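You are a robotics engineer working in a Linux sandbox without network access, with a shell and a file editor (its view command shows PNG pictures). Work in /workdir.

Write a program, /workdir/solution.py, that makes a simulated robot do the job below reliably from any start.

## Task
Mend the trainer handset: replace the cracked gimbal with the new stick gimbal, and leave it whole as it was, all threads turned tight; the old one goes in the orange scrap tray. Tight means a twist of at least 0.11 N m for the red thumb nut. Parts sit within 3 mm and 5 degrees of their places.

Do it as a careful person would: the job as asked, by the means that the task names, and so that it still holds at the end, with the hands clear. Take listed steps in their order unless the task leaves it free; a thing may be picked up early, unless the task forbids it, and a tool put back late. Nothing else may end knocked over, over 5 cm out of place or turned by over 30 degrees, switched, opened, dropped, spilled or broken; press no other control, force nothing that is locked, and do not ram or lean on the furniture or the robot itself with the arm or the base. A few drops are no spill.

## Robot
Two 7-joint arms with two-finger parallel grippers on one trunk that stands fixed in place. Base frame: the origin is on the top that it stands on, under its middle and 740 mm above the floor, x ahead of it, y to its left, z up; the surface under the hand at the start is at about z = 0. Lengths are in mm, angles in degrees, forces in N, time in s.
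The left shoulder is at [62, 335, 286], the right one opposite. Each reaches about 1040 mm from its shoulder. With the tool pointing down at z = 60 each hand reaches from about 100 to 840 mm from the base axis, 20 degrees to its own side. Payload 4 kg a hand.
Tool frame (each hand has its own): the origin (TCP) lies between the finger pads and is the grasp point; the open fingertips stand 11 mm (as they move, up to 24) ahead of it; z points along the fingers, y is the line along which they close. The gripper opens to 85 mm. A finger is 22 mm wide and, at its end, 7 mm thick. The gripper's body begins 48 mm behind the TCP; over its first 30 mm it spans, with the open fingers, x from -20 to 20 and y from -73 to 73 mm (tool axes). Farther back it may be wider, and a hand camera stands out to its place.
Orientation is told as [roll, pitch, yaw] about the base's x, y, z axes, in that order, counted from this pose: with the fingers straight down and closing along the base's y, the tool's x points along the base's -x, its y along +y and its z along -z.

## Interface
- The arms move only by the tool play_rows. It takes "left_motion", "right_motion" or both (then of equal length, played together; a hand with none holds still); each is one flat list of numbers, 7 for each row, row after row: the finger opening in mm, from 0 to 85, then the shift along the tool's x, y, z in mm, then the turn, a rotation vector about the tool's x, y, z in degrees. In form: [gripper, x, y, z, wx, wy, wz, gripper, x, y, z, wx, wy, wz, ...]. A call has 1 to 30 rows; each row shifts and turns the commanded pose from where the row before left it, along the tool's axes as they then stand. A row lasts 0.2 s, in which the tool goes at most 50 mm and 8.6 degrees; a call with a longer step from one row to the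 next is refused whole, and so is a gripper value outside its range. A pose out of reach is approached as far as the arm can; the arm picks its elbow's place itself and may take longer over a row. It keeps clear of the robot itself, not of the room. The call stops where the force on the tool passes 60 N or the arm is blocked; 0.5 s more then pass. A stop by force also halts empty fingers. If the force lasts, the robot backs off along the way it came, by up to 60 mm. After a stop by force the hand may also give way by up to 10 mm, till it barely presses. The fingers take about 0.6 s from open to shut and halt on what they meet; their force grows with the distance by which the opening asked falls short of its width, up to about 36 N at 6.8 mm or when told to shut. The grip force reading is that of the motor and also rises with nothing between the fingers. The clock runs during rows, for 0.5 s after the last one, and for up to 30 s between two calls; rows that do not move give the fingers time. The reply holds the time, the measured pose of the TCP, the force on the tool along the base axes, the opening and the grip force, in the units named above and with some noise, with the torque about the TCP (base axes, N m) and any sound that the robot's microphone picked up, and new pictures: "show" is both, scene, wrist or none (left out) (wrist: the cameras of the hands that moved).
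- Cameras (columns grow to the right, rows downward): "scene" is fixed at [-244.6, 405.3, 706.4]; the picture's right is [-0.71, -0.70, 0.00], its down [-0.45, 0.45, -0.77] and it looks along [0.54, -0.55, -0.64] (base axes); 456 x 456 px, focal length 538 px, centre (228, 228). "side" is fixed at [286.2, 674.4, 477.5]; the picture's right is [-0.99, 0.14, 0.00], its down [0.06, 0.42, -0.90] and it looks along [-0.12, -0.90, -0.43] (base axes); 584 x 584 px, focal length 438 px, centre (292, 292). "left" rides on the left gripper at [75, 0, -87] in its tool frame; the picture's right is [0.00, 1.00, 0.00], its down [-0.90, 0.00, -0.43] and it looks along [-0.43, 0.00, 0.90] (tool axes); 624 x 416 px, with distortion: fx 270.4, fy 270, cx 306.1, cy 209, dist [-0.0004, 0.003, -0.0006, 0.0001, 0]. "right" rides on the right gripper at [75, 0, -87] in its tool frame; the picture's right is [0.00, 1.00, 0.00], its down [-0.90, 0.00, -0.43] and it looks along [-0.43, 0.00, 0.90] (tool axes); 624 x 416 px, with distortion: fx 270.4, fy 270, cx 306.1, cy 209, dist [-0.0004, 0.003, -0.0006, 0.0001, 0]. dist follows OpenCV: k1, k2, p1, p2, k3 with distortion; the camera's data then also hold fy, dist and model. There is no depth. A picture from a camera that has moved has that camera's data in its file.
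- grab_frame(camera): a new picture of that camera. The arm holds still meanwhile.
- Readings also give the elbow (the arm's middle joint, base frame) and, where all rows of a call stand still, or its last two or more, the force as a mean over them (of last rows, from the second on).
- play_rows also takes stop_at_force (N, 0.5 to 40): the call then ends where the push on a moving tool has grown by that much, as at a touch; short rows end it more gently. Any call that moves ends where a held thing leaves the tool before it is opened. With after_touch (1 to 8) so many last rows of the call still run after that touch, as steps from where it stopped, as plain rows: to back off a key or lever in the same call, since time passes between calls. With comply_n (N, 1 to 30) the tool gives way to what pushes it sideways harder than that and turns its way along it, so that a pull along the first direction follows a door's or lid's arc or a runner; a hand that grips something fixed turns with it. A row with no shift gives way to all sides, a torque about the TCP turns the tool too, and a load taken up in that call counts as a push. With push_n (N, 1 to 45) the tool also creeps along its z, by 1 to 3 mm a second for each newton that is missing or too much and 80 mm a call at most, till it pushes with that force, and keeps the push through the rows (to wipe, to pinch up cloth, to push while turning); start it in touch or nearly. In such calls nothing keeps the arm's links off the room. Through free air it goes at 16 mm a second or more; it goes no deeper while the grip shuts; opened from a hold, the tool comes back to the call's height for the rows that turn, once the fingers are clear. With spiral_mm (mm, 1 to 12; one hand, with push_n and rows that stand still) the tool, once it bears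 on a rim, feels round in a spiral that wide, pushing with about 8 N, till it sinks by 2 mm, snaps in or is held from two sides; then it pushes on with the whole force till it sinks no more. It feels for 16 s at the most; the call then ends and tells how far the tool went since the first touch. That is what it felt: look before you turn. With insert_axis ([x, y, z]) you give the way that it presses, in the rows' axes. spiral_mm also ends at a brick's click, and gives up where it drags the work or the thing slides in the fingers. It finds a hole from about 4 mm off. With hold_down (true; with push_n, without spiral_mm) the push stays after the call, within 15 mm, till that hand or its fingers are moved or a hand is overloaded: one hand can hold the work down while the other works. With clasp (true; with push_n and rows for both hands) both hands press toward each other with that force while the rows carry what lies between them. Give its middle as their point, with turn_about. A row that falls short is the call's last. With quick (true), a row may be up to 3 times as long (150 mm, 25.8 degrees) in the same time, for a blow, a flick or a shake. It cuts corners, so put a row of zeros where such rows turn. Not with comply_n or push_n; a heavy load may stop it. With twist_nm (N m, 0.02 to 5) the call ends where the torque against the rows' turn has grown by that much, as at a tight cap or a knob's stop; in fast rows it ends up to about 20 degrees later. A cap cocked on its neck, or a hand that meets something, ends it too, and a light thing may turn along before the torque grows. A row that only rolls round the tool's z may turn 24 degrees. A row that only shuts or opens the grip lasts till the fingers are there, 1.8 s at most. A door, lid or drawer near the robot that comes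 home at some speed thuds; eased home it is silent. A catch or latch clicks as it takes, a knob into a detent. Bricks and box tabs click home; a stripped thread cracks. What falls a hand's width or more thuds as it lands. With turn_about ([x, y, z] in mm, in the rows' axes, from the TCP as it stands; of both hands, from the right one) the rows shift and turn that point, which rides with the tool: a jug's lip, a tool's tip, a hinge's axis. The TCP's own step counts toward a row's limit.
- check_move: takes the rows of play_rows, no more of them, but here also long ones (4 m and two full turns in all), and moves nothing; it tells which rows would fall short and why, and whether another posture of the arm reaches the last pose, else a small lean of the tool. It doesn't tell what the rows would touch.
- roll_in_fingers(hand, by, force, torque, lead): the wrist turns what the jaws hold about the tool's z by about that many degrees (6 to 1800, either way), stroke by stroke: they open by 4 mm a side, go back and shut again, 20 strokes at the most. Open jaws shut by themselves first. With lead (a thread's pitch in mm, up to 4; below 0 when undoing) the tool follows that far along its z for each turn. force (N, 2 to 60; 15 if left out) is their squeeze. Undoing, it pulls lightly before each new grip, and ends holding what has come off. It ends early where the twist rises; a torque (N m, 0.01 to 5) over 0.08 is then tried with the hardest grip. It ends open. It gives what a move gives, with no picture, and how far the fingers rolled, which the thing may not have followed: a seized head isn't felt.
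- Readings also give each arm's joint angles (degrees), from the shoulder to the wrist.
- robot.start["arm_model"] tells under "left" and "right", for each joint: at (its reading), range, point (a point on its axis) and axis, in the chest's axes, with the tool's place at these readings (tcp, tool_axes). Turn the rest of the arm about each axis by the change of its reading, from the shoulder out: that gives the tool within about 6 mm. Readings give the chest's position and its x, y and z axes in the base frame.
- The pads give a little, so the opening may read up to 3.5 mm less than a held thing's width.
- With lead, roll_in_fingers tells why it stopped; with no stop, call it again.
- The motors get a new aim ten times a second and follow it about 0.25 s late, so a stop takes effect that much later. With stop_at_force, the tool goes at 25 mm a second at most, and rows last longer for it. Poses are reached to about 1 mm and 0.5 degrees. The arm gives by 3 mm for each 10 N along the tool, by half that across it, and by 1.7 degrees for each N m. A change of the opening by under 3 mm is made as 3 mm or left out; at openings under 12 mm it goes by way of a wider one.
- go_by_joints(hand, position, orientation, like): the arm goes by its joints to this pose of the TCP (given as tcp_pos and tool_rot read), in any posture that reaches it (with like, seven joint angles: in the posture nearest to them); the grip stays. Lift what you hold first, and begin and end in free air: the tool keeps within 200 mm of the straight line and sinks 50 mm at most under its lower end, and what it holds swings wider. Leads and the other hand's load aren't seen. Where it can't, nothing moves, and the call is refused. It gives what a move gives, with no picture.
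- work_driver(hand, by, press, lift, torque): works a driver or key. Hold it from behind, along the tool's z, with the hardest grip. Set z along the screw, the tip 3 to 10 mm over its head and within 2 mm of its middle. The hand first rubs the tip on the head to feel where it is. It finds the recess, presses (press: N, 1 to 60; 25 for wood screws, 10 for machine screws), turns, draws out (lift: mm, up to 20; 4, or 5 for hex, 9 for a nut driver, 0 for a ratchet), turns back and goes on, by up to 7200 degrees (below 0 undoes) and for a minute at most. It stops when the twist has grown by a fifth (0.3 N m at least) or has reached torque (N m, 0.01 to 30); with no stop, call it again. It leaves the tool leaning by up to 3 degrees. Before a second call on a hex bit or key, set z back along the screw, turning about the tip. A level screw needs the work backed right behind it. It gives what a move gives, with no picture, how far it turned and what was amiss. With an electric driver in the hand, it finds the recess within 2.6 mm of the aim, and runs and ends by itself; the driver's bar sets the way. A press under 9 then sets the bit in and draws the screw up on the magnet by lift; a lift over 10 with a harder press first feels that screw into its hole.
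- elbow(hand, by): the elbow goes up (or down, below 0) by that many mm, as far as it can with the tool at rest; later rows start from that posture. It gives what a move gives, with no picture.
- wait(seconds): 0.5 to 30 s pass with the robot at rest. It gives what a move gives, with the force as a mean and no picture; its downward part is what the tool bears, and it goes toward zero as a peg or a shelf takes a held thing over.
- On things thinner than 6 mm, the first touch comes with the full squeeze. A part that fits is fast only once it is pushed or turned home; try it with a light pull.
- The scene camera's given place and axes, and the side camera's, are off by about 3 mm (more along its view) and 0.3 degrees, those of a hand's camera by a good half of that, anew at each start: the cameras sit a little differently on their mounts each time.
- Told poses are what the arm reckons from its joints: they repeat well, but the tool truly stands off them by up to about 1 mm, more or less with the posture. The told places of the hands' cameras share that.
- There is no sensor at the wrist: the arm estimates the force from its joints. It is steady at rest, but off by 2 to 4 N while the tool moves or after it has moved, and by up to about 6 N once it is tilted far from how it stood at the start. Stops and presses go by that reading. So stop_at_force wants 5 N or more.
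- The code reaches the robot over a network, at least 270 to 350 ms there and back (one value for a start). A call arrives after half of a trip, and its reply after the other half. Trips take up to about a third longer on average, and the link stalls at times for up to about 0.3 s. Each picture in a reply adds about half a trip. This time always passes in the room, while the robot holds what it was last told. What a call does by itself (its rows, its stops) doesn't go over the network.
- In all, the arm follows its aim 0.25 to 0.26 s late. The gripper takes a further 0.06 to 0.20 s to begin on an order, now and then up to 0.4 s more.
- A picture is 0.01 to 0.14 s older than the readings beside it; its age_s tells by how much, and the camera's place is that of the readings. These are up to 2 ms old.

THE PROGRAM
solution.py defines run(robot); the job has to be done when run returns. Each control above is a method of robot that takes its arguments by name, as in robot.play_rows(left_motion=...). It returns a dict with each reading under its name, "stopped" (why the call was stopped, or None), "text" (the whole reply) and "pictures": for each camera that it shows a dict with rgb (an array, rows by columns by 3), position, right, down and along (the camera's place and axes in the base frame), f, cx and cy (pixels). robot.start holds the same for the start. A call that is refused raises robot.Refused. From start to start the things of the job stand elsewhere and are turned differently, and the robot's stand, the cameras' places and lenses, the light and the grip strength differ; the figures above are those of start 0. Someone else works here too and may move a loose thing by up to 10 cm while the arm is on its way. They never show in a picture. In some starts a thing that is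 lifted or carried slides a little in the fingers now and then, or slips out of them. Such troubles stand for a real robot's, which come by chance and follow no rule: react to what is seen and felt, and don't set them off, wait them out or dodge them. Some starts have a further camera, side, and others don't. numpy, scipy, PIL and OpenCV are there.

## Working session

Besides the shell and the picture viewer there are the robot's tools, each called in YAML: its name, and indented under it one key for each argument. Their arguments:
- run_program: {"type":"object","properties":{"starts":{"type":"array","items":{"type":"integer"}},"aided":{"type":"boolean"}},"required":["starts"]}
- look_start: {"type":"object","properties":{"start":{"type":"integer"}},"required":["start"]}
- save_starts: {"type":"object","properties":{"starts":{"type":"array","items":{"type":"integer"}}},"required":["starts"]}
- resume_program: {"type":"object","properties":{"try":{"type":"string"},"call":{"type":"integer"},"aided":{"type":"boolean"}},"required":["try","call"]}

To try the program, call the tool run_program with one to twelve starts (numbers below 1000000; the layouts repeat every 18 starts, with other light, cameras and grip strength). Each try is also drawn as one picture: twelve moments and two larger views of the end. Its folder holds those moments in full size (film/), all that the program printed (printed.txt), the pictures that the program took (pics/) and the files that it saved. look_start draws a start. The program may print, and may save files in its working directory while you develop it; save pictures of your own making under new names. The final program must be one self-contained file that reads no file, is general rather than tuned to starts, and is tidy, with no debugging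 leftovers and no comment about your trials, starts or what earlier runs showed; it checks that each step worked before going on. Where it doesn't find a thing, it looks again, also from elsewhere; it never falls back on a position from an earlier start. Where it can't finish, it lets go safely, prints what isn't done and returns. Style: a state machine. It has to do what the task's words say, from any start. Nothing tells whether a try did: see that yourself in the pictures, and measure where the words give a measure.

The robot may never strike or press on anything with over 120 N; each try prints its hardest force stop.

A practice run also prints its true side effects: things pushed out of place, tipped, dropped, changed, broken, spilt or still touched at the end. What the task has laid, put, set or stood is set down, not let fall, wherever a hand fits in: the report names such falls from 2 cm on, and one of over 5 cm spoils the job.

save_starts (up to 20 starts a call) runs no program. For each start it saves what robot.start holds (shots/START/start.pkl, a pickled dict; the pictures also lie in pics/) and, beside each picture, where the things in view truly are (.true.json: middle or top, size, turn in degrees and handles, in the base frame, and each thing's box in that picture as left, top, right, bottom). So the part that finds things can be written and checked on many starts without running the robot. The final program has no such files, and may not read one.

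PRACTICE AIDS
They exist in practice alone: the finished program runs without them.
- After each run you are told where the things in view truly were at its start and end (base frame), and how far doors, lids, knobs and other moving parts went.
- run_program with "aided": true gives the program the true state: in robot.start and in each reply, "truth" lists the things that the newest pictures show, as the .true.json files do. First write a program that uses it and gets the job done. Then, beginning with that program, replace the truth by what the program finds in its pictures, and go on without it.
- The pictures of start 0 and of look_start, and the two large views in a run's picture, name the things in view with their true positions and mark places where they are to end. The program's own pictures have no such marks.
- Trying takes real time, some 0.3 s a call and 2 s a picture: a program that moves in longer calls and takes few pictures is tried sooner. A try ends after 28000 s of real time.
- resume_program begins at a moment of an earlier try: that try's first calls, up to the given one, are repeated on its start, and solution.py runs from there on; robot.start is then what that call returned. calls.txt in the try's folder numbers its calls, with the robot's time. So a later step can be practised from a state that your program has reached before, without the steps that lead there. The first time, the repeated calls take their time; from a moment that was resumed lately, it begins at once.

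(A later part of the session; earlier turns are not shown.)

```bash
cd /workdir; cat src/50_worker.py
```

```text
# ---------------------------------------------------------------- handling

SURE = 0.7           # share of a part's edges in view that must be found
LIKELY = 0.5         # the same, where the part is expected and is seen nowhere else
NUDGES = [(0, 0)] + [tuple(step) for radius, count in ((1.0, 6), (2.0, 10)) for step in circle(0, 0, radius, count)[0]]

# What is in the fingers, and how it looked in the hand's frame when it was gripped.
Load = collections.namedtuple("Load", "part arm hold looks")


def moved(before, after):
    return flat(after.p - before.p) > 15 or abs(wrap(after.yaw - before.yaw)) > 12


class Worker:
    """Finds, grips, carries and sets down parts."""

    def __init__(self, robot, parts):
        readings = dict(robot.start)
        self.arms = [Arm(robot, hand, readings) for hand in ("left", "right")]
        self.planner = Planner(self.arms, parts)
        self.overviews = []
        self.load = None

    # empty hands

    def swing(self, arm, joints):
        arm.rise(HOVER)
        for posture in self.planner.way(arm, joints):
            arm.swing(posture)

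    def stow(self, arm):
        if not arm.stowed:
            self.swing(arm, arm.stow_joints)
            arm.stowed = True

    def travel(self, arm, pose):
        """Bring an empty hand to a pose above the parts, with the other arm out of the way."""
        for other in self.arms:
            if other is not arm:
                self.stow(other)
        self.swing(arm, arm.posture(pose))

    # looking

    def look_round(self):
        """Look over the table with each hand, from near where it is and from high up."""
        middle = np.mean([point for arm in self.arms for point in (arm.shoulder, arm.home.p)], axis=0)
        for arm in self.arms:
            arm.rise(HIGH - 50)
        for arm in self.arms:
            inward = middle - arm.home.p
            point = arm.home.p + inward * min(1.0, 90 / flat(inward))
            for joints in (arm.posture(arm.facing([*point[:2], HIGH])), arm.stow_joints):
                arm.swing(joints)
                self.overviews.append(arm.look())
            arm.stowed = True
        self.planner.map_table(self.overviews)

    def more_overviews(self, near):
        """Go from one lookout to the next, and give the view from each."""
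        for arm, pose in self.planner.lookouts(near):
            with contextlib.suppress(NoWay):
                self.travel(arm, pose)
                self.overviews.append(arm.look())
                self.planner.map_table(self.overviews)
                yield self.overviews[-1]

    def look_about(self, arm, point, height):
        """Go round a point, and give the view of it from each side."""
        for pose in self.planner.viewpoints(arm, point, height):
            with contextlib.suppress(NoWay):
                self.travel(arm, pose)
                if arm.grip < 60:
                    arm.set_grip(85)
                yield arm.look()

    def look_closely(self, point, height):
        """The same with either arm, rather the one that is at work."""
        arm = min(self.arms, key=lambda arm: (len(self.planner.viewpoints(arm, point, height)) < 2, arm.stowed))
        return self.look_about(arm, point, height)

    def spot(self, part, views, near=None, within=600.0):
        """Search these views for a part that stands on the table; tells whether it is there."""
        attitudes = [part.on_table(0, 0, yaw) for yaw in part.shape.yaws(part.pose.yaw if part.place else 0.0)]
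        finds = [found for view in views
                 for found in search([view], part.shape, view.camera.p if near is None else near, within, attitudes)]
        known = part.place is not None and part.shape.period == 360
        for found in sorted(finds, key=lambda f: 0.05 * (known and abs(wrap(f.pose.yaw - part.pose.yaw)) > 90) - f.score):
            free = all(part.gap(other, found.pose) > -10 for other in self.planner.loose(part))
            on_table = self.planner.table.read(self.planner.table.room, found.pose.p) > -part.radius - 40
            if found.score > SURE and free and on_table:
                part.put(found.pose)
                return True
        return False

    def seek(self, part):
        near = part.pose.p if part.place else np.array([300.0, 0, 0])
        if not any(self.spot(part, [view]) for view in self.more_overviews(near)):
            raise Setback(f"the {part.name} is nowhere to be seen")

    def confirm(self, part, view):
        """Measure where a part is, or the part that it sits on; it has to be about where it was."""
        part = part.seat or part
        expected = part.pose
        found = fit([view], part.shape, expected)
        if found.score > SURE or not self.spot(part, [view], expected.p, 140.0):
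            if found.score < LIKELY:
                part.missing = True
                raise Setback(f"the {part.name} is not where it was")
            part.put(found.pose)
        if moved(expected, part.pose):
            part.strayed = part.pose @ expected.inverse() @ part.strayed
            raise Setback(f"the {part.name} has moved")

    def look_past_load(self):
        """A view of what lies beyond the load, once it is seen that the load has not slid."""
        part, arm, hold, looks = self.load
        view = arm.look()
        found = fit([view], part.shape, arm.pose @ looks, IN_HAND)
        points = part.shape.points
        slide = np.linalg.norm(view.project(found.pose.at(points)) - view.project((arm.pose @ looks).at(points)), axis=1)
        if found.score < 0.4 or np.mean(slide) > 4:
            raise Setback(f"the {part.name} has slid in the fingers")
        pose = arm.pose @ hold.inverse()
        view.hide(pose.at(part.hull), *map(pose.at, part.windows))
        return view

    # gripping and carrying

    def approach(self, arm, part, hold):
        """Bring the open fingers down round a part, with two looks on the way unless it lies askew."""
        self.travel(arm, standoff(part.pose @ hold).at_height(HOVER))
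        arm.set_grip(part.grasp.opening)
        for _ in range(2):
            if not part.fallen:
                self.confirm(part, arm.look())
            arm.creep(standoff(part.pose @ hold))
        arm.creep(part.pose @ hold)

    def grip(self, arm, part):
        arm.set_grip(0)
        if not self.feels(arm, part):
            raise Setback(f"the fingers missed the {part.name}")

    def feels(self, arm, part):
        return -5 < arm.opening - part.grasp.width < 3

    def take(self, arm, part, hold):
        """Note that a gripped part is now the load, and how it looks in the fingers."""
        looks = fit([arm.look()], part.shape, arm.pose @ hold.inverse(), IN_HAND).pose
        self.load = Load(part, arm, hold, arm.pose.inverse() @ looks)
        part.put(part.pose)

    def pick_up(self, part, plan):
        self.approach(plan.arm, part, plan.hold)
        self.grip(plan.arm, part)
        self.take(plan.arm, part, plan.hold)

    def load_pose(self):
        return self.load.arm.pose @ self.load.hold.inverse()

    def carry(self, goal):
        """Lift the load clear and bring it over a goal."""
        part, arm, hold, _ = self.load
        way = self.planner.route(arm, part, hold, arm.aim @ hold.inverse(), goal)[1]
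        arm.glide(way[0], step=6.0)
        arm.glide(*way[1:], step=25.0)
        if not self.feels(arm, part):
            raise Setback(f"the {part.name} is no longer in the fingers")

    def lower(self, goal):
        """Let the load down until it stands; tells how far above the goal that is."""
        _, arm, hold, _ = self.load
        height = np.inf
        for _ in range(4):
            arm.feel((goal @ hold).shifted(-5 * UP), 1.5, 6)
            height, before = self.load_pose().p[2] - goal.p[2], height
            if not self.feels(arm, self.load.part):
                raise Setback(f"the {self.load.part.name} is no longer in the fingers")
            if height < 1.2 or height > before - 0.8:
                break
        return height

    def release(self, place, seat=None):
        part, arm, _, _ = self.load
        arm.set_grip(part.grasp.opening)
        self.load = None
        part.put(place, seat)
        arm.glide(arm.aim.shifted(STANDOFF * UP), step=6.0)
        arm.rise(HOVER)

    def set_down(self, goal):
        """Stand the load on the table, and see where it is."""
        part, arm, _, _ = self.load
        self.planner.shunned.append(goal.p)
        self.carry(goal)
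        if self.lower(goal) > 10:
            raise Setback(f"something is in the way of the {part.name}")
        self.planner.shunned.pop()
        self.release(goal)
        if not part.fallen:
            self.confirm(part, arm.look())

    def park(self, near):
        """Stand the load on a free spot."""
        part, arm, hold, _ = self.load
        source = self.load_pose()
        spots = self.planner.free_spots(part, near, arm)
        plan = self.planner.plan(part, source, [hold], self.planner.resting(part, source, spots), [arm])
        if not plan:
            raise Setback(f"there is no room for the {part.name}")
        self.set_down(plan.goal)

    def bring_over(self, seat, place, height):
        """Bring the load to a height above its place on another part, with two looks on the way."""
        _, arm, hold, _ = self.load
        self.carry(seat.pose @ place)
        for _ in range(2):
            self.confirm(seat, self.look_past_load())
            arm.creep((seat.pose @ place @ hold).shifted(height * UP))

    def insert(self, seat, place, depth):
        """Lower the load into a close fit of this depth, feeling round where it bears on the rim."""
        part, arm, hold, _ = self.load
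        self.bring_over(seat, place, depth + 4)
        for x, y in NUDGES:
            goal = (seat.pose @ place).shifted([x, y, 0])
            if x or y:
                arm.creep((goal @ hold).shifted((depth + 4) * UP))
            if self.lower(goal) < 3.5:
                return
            arm.glide(arm.aim.at_height((goal @ hold).p[2] + depth + 4), step=4.0)
        raise Setback(f"the {part.name} does not go in")

    def fetch(self, part, holds, goals, arms, stager):
        """Take a part up, ready for one of its goals; where no grasp suits both ends, it is first put elsewhere."""
        planner = self.planner
        plan = planner.plan(part, part.pose, part.usable(holds), goals, arms)
        if not plan or plan.cost > 135:
            spots = []
            for cost, spot in planner.free_spots(part, part.pose.p, stager):
                onward = planner.plan(part, part.on_table(*spot, 0), holds, goals, arms)
                spots += [(cost + onward.cost, spot)] if onward else []
            leg = planner.plan(part, part.pose, part.usable(part.holds(LEANS)),
                               planner.resting(part, part.pose, spots), self.arms)
            if leg and (not plan or leg.cost < plan.cost):
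                self.pick_up(part, leg)
                self.set_down(leg.goal)
                plan = planner.plan(part, part.pose, holds, goals, arms)
        if not plan:
            raise Setback(f"no arm can move the {part.name}")
        self.pick_up(part, plan)
        return plan

    # after a setback

    def free_hands(self):
        """Set down what is held, and draw the hands back."""
        if self.load:
            part, arm, _, _ = self.load
            arm.set_grip(0)
            if self.feels(arm, part):
                self.park(arm.pose.p)
            else:
                part.put(part.on_table(*self.load_pose().p[:2], self.load_pose().yaw))
                self.load, part.fallen = None, True
        for arm in self.arms:
            if arm.pose.p[2] < HOVER - 5:
                arm.set_grip(max(arm.grip, min(85.0, arm.opening + 12)))
                arm.rise(HOVER)

    def whereabouts(self, part):
        """Points near which a fallen part may lie, the likeliest first."""
        last_seen = part.pose
        yield from last_seen.p + np.vstack([HERE.p, at_level(circle(0, 0, 170, 6)[0], 0)])
        for view in self.more_overviews(last_seen.p):
            if self.spot(part, [view]):
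                yield part.pose.p
        part.put(last_seen)

    def sightings(self, part, views, near, within):
        """Places near a point where a fallen part seems to lie, each with its best fit, the likeliest first."""
        others = [other for other in self.planner.others(part) if not other.fallen]

        def free(points):
            margins = {Handset: -5, type(part): 8}    # a nut may be back on its stud; twins are not to be confused
            gaps = [other.clearance(points) - margins.get(type(other), 2) for other in others]
            return np.min([points[:, 2], *gaps], axis=0) > 0

        def likelihood(found):
            propped = any(other.clearance(found.pose.at(part.middle)[None]) < part.radius + 6 for other in others)
            at_rest = abs(part.height(found.pose)) < 3 and min(abs(found.pose.tilt - tilt) for tilt in part.rests) < 10
            return found.score - 0.15 * (not propped and not at_rest)

        finds = [found for shape, ways in (part.ways_to_lie() if views else ())
                 for found in search(views, shape, near, within, ways, IN_SPACE, free, 4 if within > 50 else 2)]
        places = []
        for found in sorted(finds, key=likelihood, reverse=True):
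            middle = found.pose.at(part.middle)
            if part.height(found.pose) > -5 - views[0].doubt and all(flat(middle - other) > 25 for other, _ in places):
                places.append((middle, found))
        return places

    def find_fallen(self, part):
        """Find a part that may lie any way: roughly at first, then from close by; gives the close views."""
        for near in self.whereabouts(part):
            wide = list(self.look_closely(near, HOVER + 50))
            if not part.tumbles and self.spot(part, wide, near, 110.0) and self.may_stay(part):
                return wide
            for middle, hint in self.sightings(part, wide, near, 110.0)[:2]:
                if hint.score < 0.4:
                    break
                close = list(self.look_closely(middle, HOVER))
                views = close if len(close) > 2 else close + wide
                for view, other in itertools.product(views, self.planner.others(part)):
                    for solid in () if other.fallen else other.standing_over(middle[2]):
                        view.hide(solid)
                for _, found in self.sightings(part, views, middle, 25.0)[:1]:
                    if found.score > 0.6:
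                        part.put(part.resting_at(found.pose, 0) if part.height(found.pose) < 3 else found.pose)
                        return views
        raise Setback(f"the {part.name} is nowhere to be seen")

    def may_stay(self, part):
        """Whether a fallen part can be left where it lies."""
        return part.stands_on_table() and all(part.gap(other) > 20 for other in self.planner.loose(part))

    def clear_round(self, part):
        """Slide the nearest thing away from a part that lies too close by it; tells whether that could be done."""
        planner = self.planner
        other = min(planner.loose(part), key=part.gap)
        if not other.grasp or part.gap(other) > 60 or part.height() > 3:
            return False
        poses = [other.pose.shifted([*shift, 0]) for distance in (50, 80) for shift in circle(0, 0, distance, 16)[0]]
        goals = [(-3 * other.gap(part, pose), pose) for pose in poses if planner.fits_in(other, pose)]
        holds = [hold for hold in other.usable(other.holds(LEANS)) if planner.leeway(other, hold) > 1.5]
        plan = planner.plan(other, other.pose, holds, lambda *_: goals, self.arms)
        if plan:
            self.approach(plan.arm, other, plan.hold)
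            plan.arm.set_grip(0)
            plan.arm.glide(plan.goal @ plan.hold, step=5.0)
            self.free_hands()
            other.put(plan.goal)
            self.confirm(other, plan.arm.look())
        return bool(plan)

    def retrieve(self, part):
        """Find a part that has fallen, and have it stand upright and free on the table."""
        part.fallen = True
        for _ in range(5):
            views = self.find_fallen(part)
            if self.may_stay(part):
                break
            plan = self.planner.rescue(part, 2.5, 230) or self.planner.rescue(part, 0.5, 300)
            if not plan and self.clear_round(part):
                continue
            plan = plan or self.planner.rescue(part, 0.5, np.inf)
            if not plan:
                break
            self.pick_up(part, plan)
            self.set_down(plan.goal)
        if not (part.seat or part.stands_on_table() and self.spot(part, views, part.pose.p, 40.0)):
            raise Setback(f"the {part.name} can't be stood up")
        part.fallen, part.grasp = False, type(part).grasp

    def recover(self):
        self.free_hands()
        for part in self.planner.parts:
            if part.fallen or part.missing and part.tumbles:
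                self.retrieve(part)
            elif part.missing:
                self.seek(part)
            part.missing = False

    def let_go(self):
        """Put down what is held where it is, and leave it."""
        if self.load:
            part = self.load.part
            self.lower(part.on_table(*self.load_pose().p[:2], self.load_pose().yaw))
            self.release(self.load_pose())
        self.free_hands()
```

```bash
cd /workdir; cat src/60_job.py
```

```text
# ---------------------------------------------------------------- the job

class State(enum.Enum):
    SURVEY = "find the handset, the new gimbal and the scrap tray"
    MAKE_ROOM = "bring the handset within easy reach"
    INSPECT = "find the cracked gimbal"
    UNDO_NUTS = "take the thumb nuts off"
    LIFT_PLATE = "take the faceplate off"
    SCRAP_OLD = "put the cracked gimbal in the scrap tray"
    FIT_NEW = "fit the new gimbal"
    FIT_PLATE = "put the faceplate back"
    DO_UP_NUTS = "put the thumb nuts back and tighten them"
    PUT_BACK = "leave the handset where it was"
    CHECK = "check the work"
    DONE = "done"


AT_HANDSET = list(State)[2:9]
TRIES = 12           # for each state
EASY = 70.0          # workload under which the handset stays where it is
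STOP_TWIST = 0.14    # N m at which a stroke is broken off for a look
THREAD_ENDS = 150.0  # degrees at either end of a thread, where a nut is turned by small steps
SMALL_STEP = 11.0


class Job(Worker):
    """The state machine: each state does one step, checks it and names the next."""

    def __init__(self, robot):
        self.old, self.good, self.new = gimbals = [Gimbal(f"{kind} gimbal") for kind in ("cracked", "sound", "new")]
        self.plate, self.tray = Plate("faceplate"), Tray("scrap tray")
        self.handset = Handset("handset", self.plate, gimbals)
        self.nuts, self.studs = [Nut("thumb nut"), Nut("thumb nut")], [stud(-1), stud(1)]
        super().__init__(robot, [self.handset, self.plate, self.tray, *gimbals, *self.nuts])
        for part, place in zip((self.plate, self.old, self.good, *self.nuts), (HERE, pocket(1), pocket(-1), *self.studs)):
            part.put(place, self.handset)
        self.turns = dict.fromkeys(self.nuts, 0.0)    # degrees by which each is undone
        self.tight = set()
        self.main = None            # the arm that works on the handset
        self.cracked_side = None
        self.origin = None          # where the handset was found

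    def run(self):
        state, setbacks, shaken = State.SURVEY, collections.Counter(), False
        while state is not State.DONE and setbacks[state] < TRIES:
            try:
                if shaken:
                    self.recover()
                    state = State.MAKE_ROOM if state in AT_HANDSET and self.workload(self.main) == np.inf else state
                shaken = False
                state = getattr(self, state.name.lower())()
            except Setback as setback:
                print(f"{state.name}: {setback}")
                setbacks[state] += 1
                shaken = True
        if state is State.DONE:
            print("The handset is mended.")
        else:
            self.give_up(state)

    def give_up(self, state):
        try:
            self.let_go()
        except Setback as setback:
            print(f"While letting go: {setback}")
        steps = list(State)
        print("Not done:", "; ".join(step.value for step in steps[steps.index(state):-1]))

    # states

    def survey(self):
        if not self.planner.table:
            self.look_round()
        for part in (self.handset, self.tray, self.new):
            if not part.place and not self.spot(part, self.overviews):
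                self.seek(part)
        self.planner.map_table(self.overviews)
        self.origin = self.handset.pose
        return State.MAKE_ROOM

    def make_room(self):
        whole = any(nut.seat and self.turns[nut] < THREAD / 2 for nut in self.nuts)
        if whole and min(map(self.workload, self.arms)) > EASY:
            goal = self.easier_place()
            if goal:
                self.move_handset(goal)
        views = self.more_overviews(self.handset.pose.p)
        while True:
            costs = {arm: self.workload(arm) + self.errands(arm) for arm in self.arms}
            self.main = min(costs, key=costs.get)
            if costs[self.main] < np.inf:
                return State.INSPECT
            if not next(views, None):
                raise Setback("neither arm has the room to work on the handset")

    def inspect(self):
        views = self.calibrate_camera(self.main)
        if not self.cracked_side:
            marks = {side: np.median([damage(view, self.handset.pose @ pocket(side)) for view in views])
                     for side in (-1, 1)}
            side = max(marks, key=marks.get)
            if marks[side] < 1.5 * marks[-side] + 0.02:
                raise Setback("it is not clear which gimbal is cracked")
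            self.cracked_side, self.old.place, self.good.place = side, pocket(side), pocket(-side)
        return State.UNDO_NUTS

    def undo_nuts(self):
        for nut in self.nuts:
            if nut.seat:
                plan = self.plate_plan(self.main)
                self.planner.booked = {self.plate: plan.goal.p} if plan else {}
                self.tight.discard(nut)
                self.unscrew(nut)
                self.park(nut.pose.p)
        return State.LIFT_PLATE

    def lift_plate(self):
        if self.plate.seat:
            plan = self.plate_plan(self.main)
            if not plan:
                raise Setback("there is no room for the faceplate")
            self.planner.booked = {}
            self.pick_up(self.plate, plan)
            self.set_down(plan.goal)
        return State.SCRAP_OLD

    def scrap_old(self):
        old, tray = self.old, self.tray

        def goals(arm, hold):
            return [(0, tray.pose @ Pose.level(0, 0, TRAY_FLOOR, yaw)) for yaw in range(0, 360, 45)]

        if old.seat is not tray:
            for view in itertools.islice(self.look_closely(tray.pose.p, HOVER + 50), 1):
                self.confirm(tray, view)
            plan = self.fetch(old, old.holds(LEANS), goals, self.arms, self.main)
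            place = tray.pose.inverse() @ plan.goal
            self.bring_over(tray, place, 32)
            if self.lower(tray.pose @ place) > 10:
                raise Setback("the cracked gimbal does not go down into the tray")
            self.leave(plan.arm, tray, place, 12)
        return State.FIT_NEW

    def fit_new(self):
        new, handset = self.new, self.handset

        def goals(arm, hold):
            return [(0, handset.pose @ pocket(self.cracked_side, yaw - hold.yaw)) for yaw in (0, 180)]

        if not new.seat:
            plan = self.fetch(new, new.holds(), goals, [self.main], self.main)
            place = handset.pose.inverse() @ plan.goal
            self.insert(handset, place, POCKET_DEPTH)
            self.leave(self.main, handset, place, 2.5)
        return State.FIT_PLATE

    def fit_plate(self):
        plate, handset = self.plate, self.handset
        if not plate.seat:
            self.fetch(plate, plate.holds(), lambda *_: [(0, handset.pose)], [self.main], self.main)
            self.insert(handset, HERE, STUD_TOP - PLATE_UNDERSIDE)
            self.leave(self.main, handset, HERE, 2.5)
        return State.DO_UP_NUTS

    def do_up_nuts(self):
        for nut, place in zip(self.nuts, self.studs):
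            if not nut.seat:
                self.start_nut(nut, place)
            if nut not in self.tight:
                self.tighten(nut)
                self.tight.add(nut)
        return State.PUT_BACK

    def put_back(self):
        goal = self.handset.strayed @ self.origin
        if flat(goal.p - self.handset.pose.p) > 30 or abs(wrap(goal.yaw - self.handset.pose.yaw)) > 20:
            self.move_handset(goal)
        return State.CHECK

    def check(self):
        views = list(self.look_about(self.main, self.handset.pose.p, HOVER + 25))
        for part in (self.plate, *self.nuts):
            if not self.sits(part, views, 2.5):
                raise Setback(f"the {part.name} does not sit in its place")
        for arm in self.arms:
            self.stow(arm)
        return State.DONE

    # where to work

    def workload(self, arm):
        """The strain of doing all the work on the handset, where it is, with one arm."""
        planner, pose = self.planner, self.handset.pose
        lifted = pose.shifted((self.good.pose.p[2] + self.good.top + HEADROOM - PLATE_UNDERSIDE) * UP)
        cost = min(max(planner.visit(arm, pose @ hold), planner.strain(arm, lifted @ hold, load=(self.plate, hold)))
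                   for hold in self.plate.holds())
        for side in (-1, 1):
            cost += min(planner.visit(arm, pose @ pocket(side) @ self.old.hold(yaw)) for yaw in (0, 180))
            point = (pose @ stud(side) @ self.nuts[0].hold(0)).p
            stroke = cost < np.inf and planner.stroke(arm, point)
            if not stroke:
                return np.inf
            cost += planner.visit(arm, arm.facing(point, stroke.middle)) + 35 * (140 / stroke.half - 1)
        return cost

    def errands(self, arm):
        """The strain for an arm of putting the faceplate aside, and of going to the new gimbal and to the tray."""
        plan = self.plate_plan(arm)
        return (0.5 * plan.cost if plan else np.inf) + sum(
            min(25, *(self.planner.visit(arm, part.pose @ hold) for hold in self.new.holds()))
            for part in (self.new, self.tray))

    def easier_place(self):
        """A pose near the handset's own where the work on it is easier."""
        handset, found = self.handset, self.handset.pose
        least, best = min(map(self.workload, self.arms)) - 25, None
        for distance in (20, 40, 60, 85, 110, 140):
            for shift, turn in itertools.product(circle(0, 0, distance, 12)[0], (0, -25, 25)):
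                pose = found.shifted([*shift, 0]).turned(turn)
                if self.planner.fits_in(handset, pose):
                    handset.put(pose)
                    cost = min(map(self.workload, self.arms)) + 0.4 * distance + 0.5 * abs(turn)
                    least, best = min((least, best), (cost, pose), key=lambda option: option[0])
            if least < EASY:
                break
        handset.put(found)
        return best

    def move_handset(self, goal):
        handset = self.handset
        plan = self.planner.plan(handset, handset.pose, handset.holds(LEANS), lambda *_: [(0, goal)], self.arms)
        if not plan:
            raise Setback("no arm can move the handset")
        self.pick_up(handset, plan)
        self.set_down(goal)

    def plate_plan(self, arm):
        planner, plate = self.planner, self.plate
        goals = planner.resting(plate, plate.pose, planner.free_spots(plate, plate.pose.p, arm))
        return planner.plan(plate, plate.pose, plate.holds(), goals, [arm])

    # measuring

    def calibrate_camera(self, arm):
        """Look at the faceplate from all round, and learn from that how the hand's camera sits."""
        part = self.plate.seat or self.plate
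        views = list(self.look_about(arm, part.pose.p, HOVER))
        for view in views:
            self.confirm(part, view)
        if len(views) > 1:
            arm.mount, pose = calibrate(views, part.shape, part.pose)
            part.put(pose)
        return views

    def sits(self, part, views, within):
        """Whether a part is seen in its place on another, with no point of it too high."""
        self.confirm(part, views[-1])
        shape = DIAL if isinstance(part, Gimbal) else part.shape
        found = fit(views, shape, part.pose, IN_SPACE if part is self.plate else (1, 1, 5, 0, 0, 0))
        return found.score > LIKELY and np.max(found.pose.at(part.hull)[:, 2] - part.pose.at(part.hull)[:, 2]) < within

    def leave(self, arm, seat, place, within):
        """Let go of the load in its place on another part, and see that it sits there."""
        part = self.load.part
        self.release(place, seat)
        if not self.sits(part, [arm.look()], within):
            part.put(part.pose)
            part.fallen = True
            raise Setback(f"the {part.name} does not sit in its place")

    # parts that have fallen

    def retrieve(self, part):
        for arm in self.arms:
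            if part.tumbles and arm.mount is None and len(self.planner.viewpoints(arm, self.plate.pose.p, HOVER)) > 2:
                with contextlib.suppress(Setback):
                    self.calibrate_camera(arm)
        super().retrieve(part)

    def may_stay(self, part):
        place = self.tray.pose.inverse() @ part.pose
        if part is self.old and np.abs(place.at(part.hull)[:, :2]).max() < 60 and part.height() < TRAY_FLOOR + 5:
            part.put(place, self.tray)
        return bool(part.seat) or super().may_stay(part)

    # the thumb nuts

    def nut_stroke(self, nut, pose):
        stroke = self.planner.stroke(self.main, (pose @ nut.hold(0)).p)
        if not stroke:
            raise Setback("there is no room to turn a thumb nut")
        return stroke

    def at_nut(self, nut, twist):
        return self.main.facing((nut.pose @ nut.hold(0)).p, twist)

    def regrip(self, nut, twist):
        """Take a new grip, at this twist, on a nut that is on its stud."""
        arm = self.main
        if np.linalg.norm(self.at_nut(nut, 0).p - arm.pose.p) > 8:
            self.approach(arm, nut, nut.pose.inverse() @ self.at_nut(nut, self.nut_stroke(nut, nut.pose).middle))
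        else:
            arm.set_grip(nut.grasp.opening)
            self.confirm(nut, arm.look())
        there = self.at_nut(nut, arm.twist(arm.aim))
        if flat(there.p - arm.aim.p) > 2.5 or abs(there.p[2] - arm.aim.p[2]) > 1 or arm.aim.tilt > 0.5:
            arm.creep(there)
        if abs(twist - arm.twist(arm.aim)) > 1:
            arm.roll(twist - arm.twist(arm.aim))
        self.grip(arm, nut)

    def count_turn(self, nut, angle):
        self.turns[nut] += angle
        nut.place = nut.place.at_height(PLATE_TOP + np.clip(self.turns[nut], 0, THREAD) * PITCH / 360)

    def turned_along(self, nut, angle):
        """Look how far the handset went along as a nut was turned by this angle."""
        view, before = self.main.look(), self.handset.pose
        for turn in np.arange(0, min(abs(angle), 40) + 12, 4) * np.sign(angle):
            found = fit([view], CLOSED_BODY, nut.pose.turned(turn) @ nut.place.inverse())
            if found.score > SURE:
                self.handset.put(found.pose)
                return wrap(found.pose.yaw - before.yaw) * np.sign(angle)
        raise Setback("the handset is not where it was")

    def drive(self, nut, until):
        """Turn a nut, stroke by stroke, until it is undone by so many degrees.

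        Ends early, and tells so, where the nut binds: then the whole handset turns along,
        or the nut's corners force the jaws apart.
        """
        arm, way = self.main, np.sign(until - self.turns[nut])
        middle, half = self.nut_stroke(nut, nut.pose)
        room = 0
        while way * (until - self.turns[nut]) > 1:
            if room < SMALL_STEP / 2:
                self.regrip(nut, middle - way * half)
                room, narrowest = 2 * half, arm.opening
            to_end = THREAD - self.turns[nut] if way > 0 else self.turns[nut]
            angle = way * min(room, max(to_end - THREAD_ENDS, SMALL_STEP))
            climb = way * np.clip(to_end, 0, abs(angle)) * PITCH / 360
            turned, stopped = arm.roll(angle, climb, **({"twist_nm": STOP_TWIST} if abs(angle) > 20 else {}))
            self.count_turn(nut, turned)
            room, narrowest = room - max(abs(turned), 3), min(narrowest, arm.opening)
            if not self.feels(arm, nut):
                room = 0
            elif stopped or to_end < THREAD_ENDS + SMALL_STEP:
                if self.turned_along(nut, angle) > 3 or arm.opening > narrowest + 0.8:
                    return True
        return False

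    def unscrew(self, nut):
        """Turn a nut off its thread, and end with it in the fingers."""
        arm = self.main
        for _ in range(6):
            bound = self.drive(nut, max(THREAD + THREAD_ENDS, self.turns[nut]) + 90)
            if bound and self.turns[nut] < THREAD / 2:
                self.count_turn(nut, arm.roll(25, push_n=20)[0])
                continue
            gripped, hold = arm.aim, nut.hold(arm.aim.yaw - nut.pose.yaw)
            arm.glide(gripped.shifted(7 * UP), step=2.0)
            plate = fit([arm.look()], CLOSED_BODY, self.handset.pose, IN_SPACE)
            if self.feels(arm, nut) and plate.score > SURE and plate.pose.at(nut.place.p * [1, 1, 0])[2] < 2.5:
                self.take(arm, nut, hold)
                return
            arm.set_grip(0 if self.feels(arm, nut) else nut.grasp.opening)
            arm.glide(gripped, step=2.0)
        raise Setback("a thumb nut does not come off")

    def start_nut(self, nut, place):
        """Set a nut on its stud and catch the thread."""
        arm, handset = self.main, self.handset
        place = place.at_height(THREAD_TOP)
        stroke = self.nut_stroke(nut, handset.pose @ place)
        hand = arm.facing((handset.pose @ place @ nut.hold(0)).p, stroke.middle)
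        plan = self.fetch(nut, nut.holds(), lambda _, hold: [(0, hand @ hold.inverse())], [arm], arm)
        place = handset.pose.inverse() @ plan.goal
        self.insert(handset, place, STUD_TOP - THREAD_TOP)
        self.load, self.turns[nut] = None, THREAD
        nut.put(place, handset)
        self.count_turn(nut, arm.roll(-min(stroke.half, 40), push_n=4)[0])

    def tighten(self, nut):
        """Run a nut down until it has bound twice; binding takes about twice the twist asked."""
        arm = self.main
        for _ in range(2):
            if not self.drive(nut, min(self.turns[nut], 0) - THREAD / 2) or self.turns[nut] > THREAD / 3:
                raise Setback("a thumb nut does not come down")
        arm.set_grip(nut.grasp.opening)
        nut.place = nut.place.at_height(PLATE_TOP)
        arm.creep(arm.aim.shifted(STANDOFF * UP))
        if not self.sits(nut, [arm.look()], 2.5):
            raise Setback("a thumb nut does not sit on the faceplate")


def run(robot):
    Job(robot).run()
```

```bash
cd /workdir; cp -r src src_v028; python dev/build.py dev/shim.py; cat dev/shim.py; cat dev/build.py; tail -5 solution.py; ls runs | tail -5
```

```text
2217 lines

# ======== dev shim
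import time as _time, traceback as _tb, pickle as _pk, zlib as _zl
np.set_printoptions(suppress=True, precision=1, linewidth=250)
_L = open('log.txt', 'w'); _S = dict(t=0.0, n=0, depth=0, pic=0, quiet=0, truth=None)
def _fmt(v):
    if isinstance(v, Pose): return '<%.1f %.1f %.1f y%.1f%s>' % (*v.p, v.yaw, ' t%.1f' % v.tilt if v.tilt > .5 else '')
    if isinstance(v, Part): return v.name
    if isinstance(v, Arm): return v.hand
    if isinstance(v, (float, np.floating)): return '%.2f' % v
    if isinstance(v, (tuple, list)): return '(' + ','.join(_fmt(x) for x in v[:6]) + ')'
    if isinstance(v, (View, Shape)) or callable(v): return '.'
    return str(v)[:90]
def _log(*a):
    _L.write('%6.1f c%d %s%s\n' % (_S['t'], _S['n'], ' ' * _S['depth'], ' '.join(x if isinstance(x, str) else _fmt(x) for x in a))); _L.flush()
def _trace(cls, name, pre=True, quiet=False):
    f = getattr(cls, name)
    def g(self, *a, **k):
        if _S['quiet']: return f(self, *a, **k)
        if pre: _log(name, *a)
        _S['depth'] += 1; _S['quiet'] += quiet
        try: r = f(self, *a, **k)
        except Setback as e: _log('!!', str(e)); raise
        finally: _S['depth'] -= 1; _S['quiet'] -= quiet
        if r is not None and not isinstance(r, (View, State)): _log(name, '->', r)
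        return r
    setattr(cls, name, g)
for _n in 'travel spot seek approach pick_up carry lower release set_down park bring_over insert fetch recover let_go look_past_load sits leave retrieve may_stay unscrew start_nut drive regrip tighten turned_along move_handset'.split():
    if hasattr(Job, _n): _trace(Job if _n in Job.__dict__ else Worker, _n, quiet=_n == 'spot')
_search = search
def search(*a, **k):
    _S['quiet'] += 1
    try: r = _search(*a, **k)
    finally: _S['quiet'] -= 1
    if len(a) > 6: _log('search', _NAMES.get(id(a[1])), 'within %.0f' % a[3], *[x for f in r[:3] for x in (f.pose, f.score)])
    return r
_NAMES = {id(globals()[n]): n for n in 'PLATE CLOSED_BODY NUT GIMBAL TRAY DIAL TUMBLED_NUT TUMBLED_GIMBAL'.split()}
_trace(Worker, 'find_fallen'); _trace(Worker, 'clear_round'); _trace(Planner, 'rescue', quiet=True); _trace(Job, 'easier_place', quiet=True); _trace(Planner, 'plan', pre=False, quiet=True)
def _state(name):
    f = getattr(Job, name)
    def g(self):
        _log('=====', name.upper(), 'real %.0f' % (_time.time() - _S['t0']))
        keep = self.overviews; self.overviews = []
        for a in self.arms: a.robot = None; a.readings.pop('pictures', None)
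        open('state_%04d_%s.pkl' % (_S['n'], name), 'wb').write(_zl.compress(_pk.dumps(_plain(self))))
        for a in self.arms: a.robot = _S['robot']
        self.overviews = keep
        return f(self)
    setattr(Job, name, g)
def _plain(j):
    P = lambda p: None if p is None else (p.p.tolist(), p.R.tolist())
    ps = j.planner.parts; t = j.planner.table
    return dict(parts=[(P(p.place), ps.index(p.seat) if p.seat else None) for p in ps], main=j.arms.index(j.main) if j.main else None,
                arms=[(a.mount if a.mount is None else a.mount.tolist(), a.stowed, P(a.home), a.stow_joints.tolist(), a.grip) for a in j.arms], side=j.cracked_side, origin=P(j.origin),
                tight=[ps.index(n) for n in j.tight], table=t and (np.packbits(t.room > 0).tobytes(), np.packbits(t.indoors > 0).tobytes()))
for _s in list(State)[:-1]: _state(_s.name.lower())
_fit = fit
def fit(views, shape, guess, *a, **k):
    r = _fit(views, shape, guess, *a, **k)
    if not _S['quiet']:
        d = guess.inverse() @ r.pose
        _log('fit', _NAMES.get(id(shape), 'BODY').replace('CLOSED_BODY', 'CLOSED'), r.pose, 'd', str(d.p), str(turn_of(d.R)), 'score %.2f seen %.2f' % (r.score, r.seen))
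    return r
_cal = calibrate
def calibrate(*a):
    r = _cal(*a); _log('calibrate', str(np.round(r[0], 2).tolist()), r[1]); return r
_dam = damage
def damage(*a):
    r = _dam(*a); _log('damage %.3f' % r); return r
class _Proxy:
    def __init__(s, r): s._r = r; s.start = r.start; s.Refused = r.Refused; s.last = {}
    def __getattr__(s, name):
        def call(**k):
            r = getattr(s._r, name)(**k); _S['n'] += 1; _S['t'] = r.get('t', _S['t'])
            h = k.get('hand') or k.get('camera') or ('left' if 'left_motion' in k else 'right')
            if name == 'grab_frame':
                _log('look', h)
                for i, t in enumerate(x for x in r.get('truth') or () if 'centre' in x):
                    line = '%s %s y%s t%s' % (t['name'], t['centre'], t['yaw'], t['tilt'])
                    if line not in s.last: _log('   TRUE', line)
                    s.last[line] = 1
            else:
                o = {a: b for a, b in k.items() if a in ('stop_at_force', 'twist_nm', 'push_n', 'spiral_mm')}
                _log('.', name[:4], h[0], str(len(k.get(h + '_motion', ())) // 7), str(list(o.values()) or ''), str(r[h + '_tcp_pos']), str(r[h + '_tool_rot']), 'F', str(r[h + '_force']), 'M', str(r[h + '_torque'][2]),
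                     'w', str(r[h + '_grip_width']), 'j3 %.0f j7 %.0f' % (r[h + '_joint angles'][2], r[h + '_joint angles'][6]), 'STOP ' + r['stopped'][:150] if r['stopped'] else '', str(r.get('sound') or r.get('sounds') or ''))
            return r
        return call
def run(robot):
    _S['t0'] = _time.time(); _S['robot'] = _Proxy(robot)
    try: Job(_S['robot']).run()
    except Exception: print(_tb.format_exc()[-900:]); _log(_tb.format_exc())
    print('sim %.0f real %.0f calls %d' % (_S['t'], _time.time() - _S['t0'], _S['n']))
import sys,glob
src=''.join(open(f).read() for f in sorted(glob.glob('/workdir/src/*.py')))
for f in sys.argv[1:]: src+='\n'+open(f).read()
open('/workdir/solution.py','w').write(src); compile(src,'solution.py','exec'); print(len(src.splitlines()),'lines')
def run(robot):
    _S['t0'] = _time.time(); _S['robot'] = _Proxy(robot)
    try: Job(_S['robot']).run()
    except Exception: print(_tb.format_exc()[-900:]); _log(_tb.format_exc())
    print('sim %.0f real %.0f calls %d' % (_S['t'], _time.time() - _S['t0'], _S['n']))
026_start15
026_start3
026_start7
026_start8
027_start0
```

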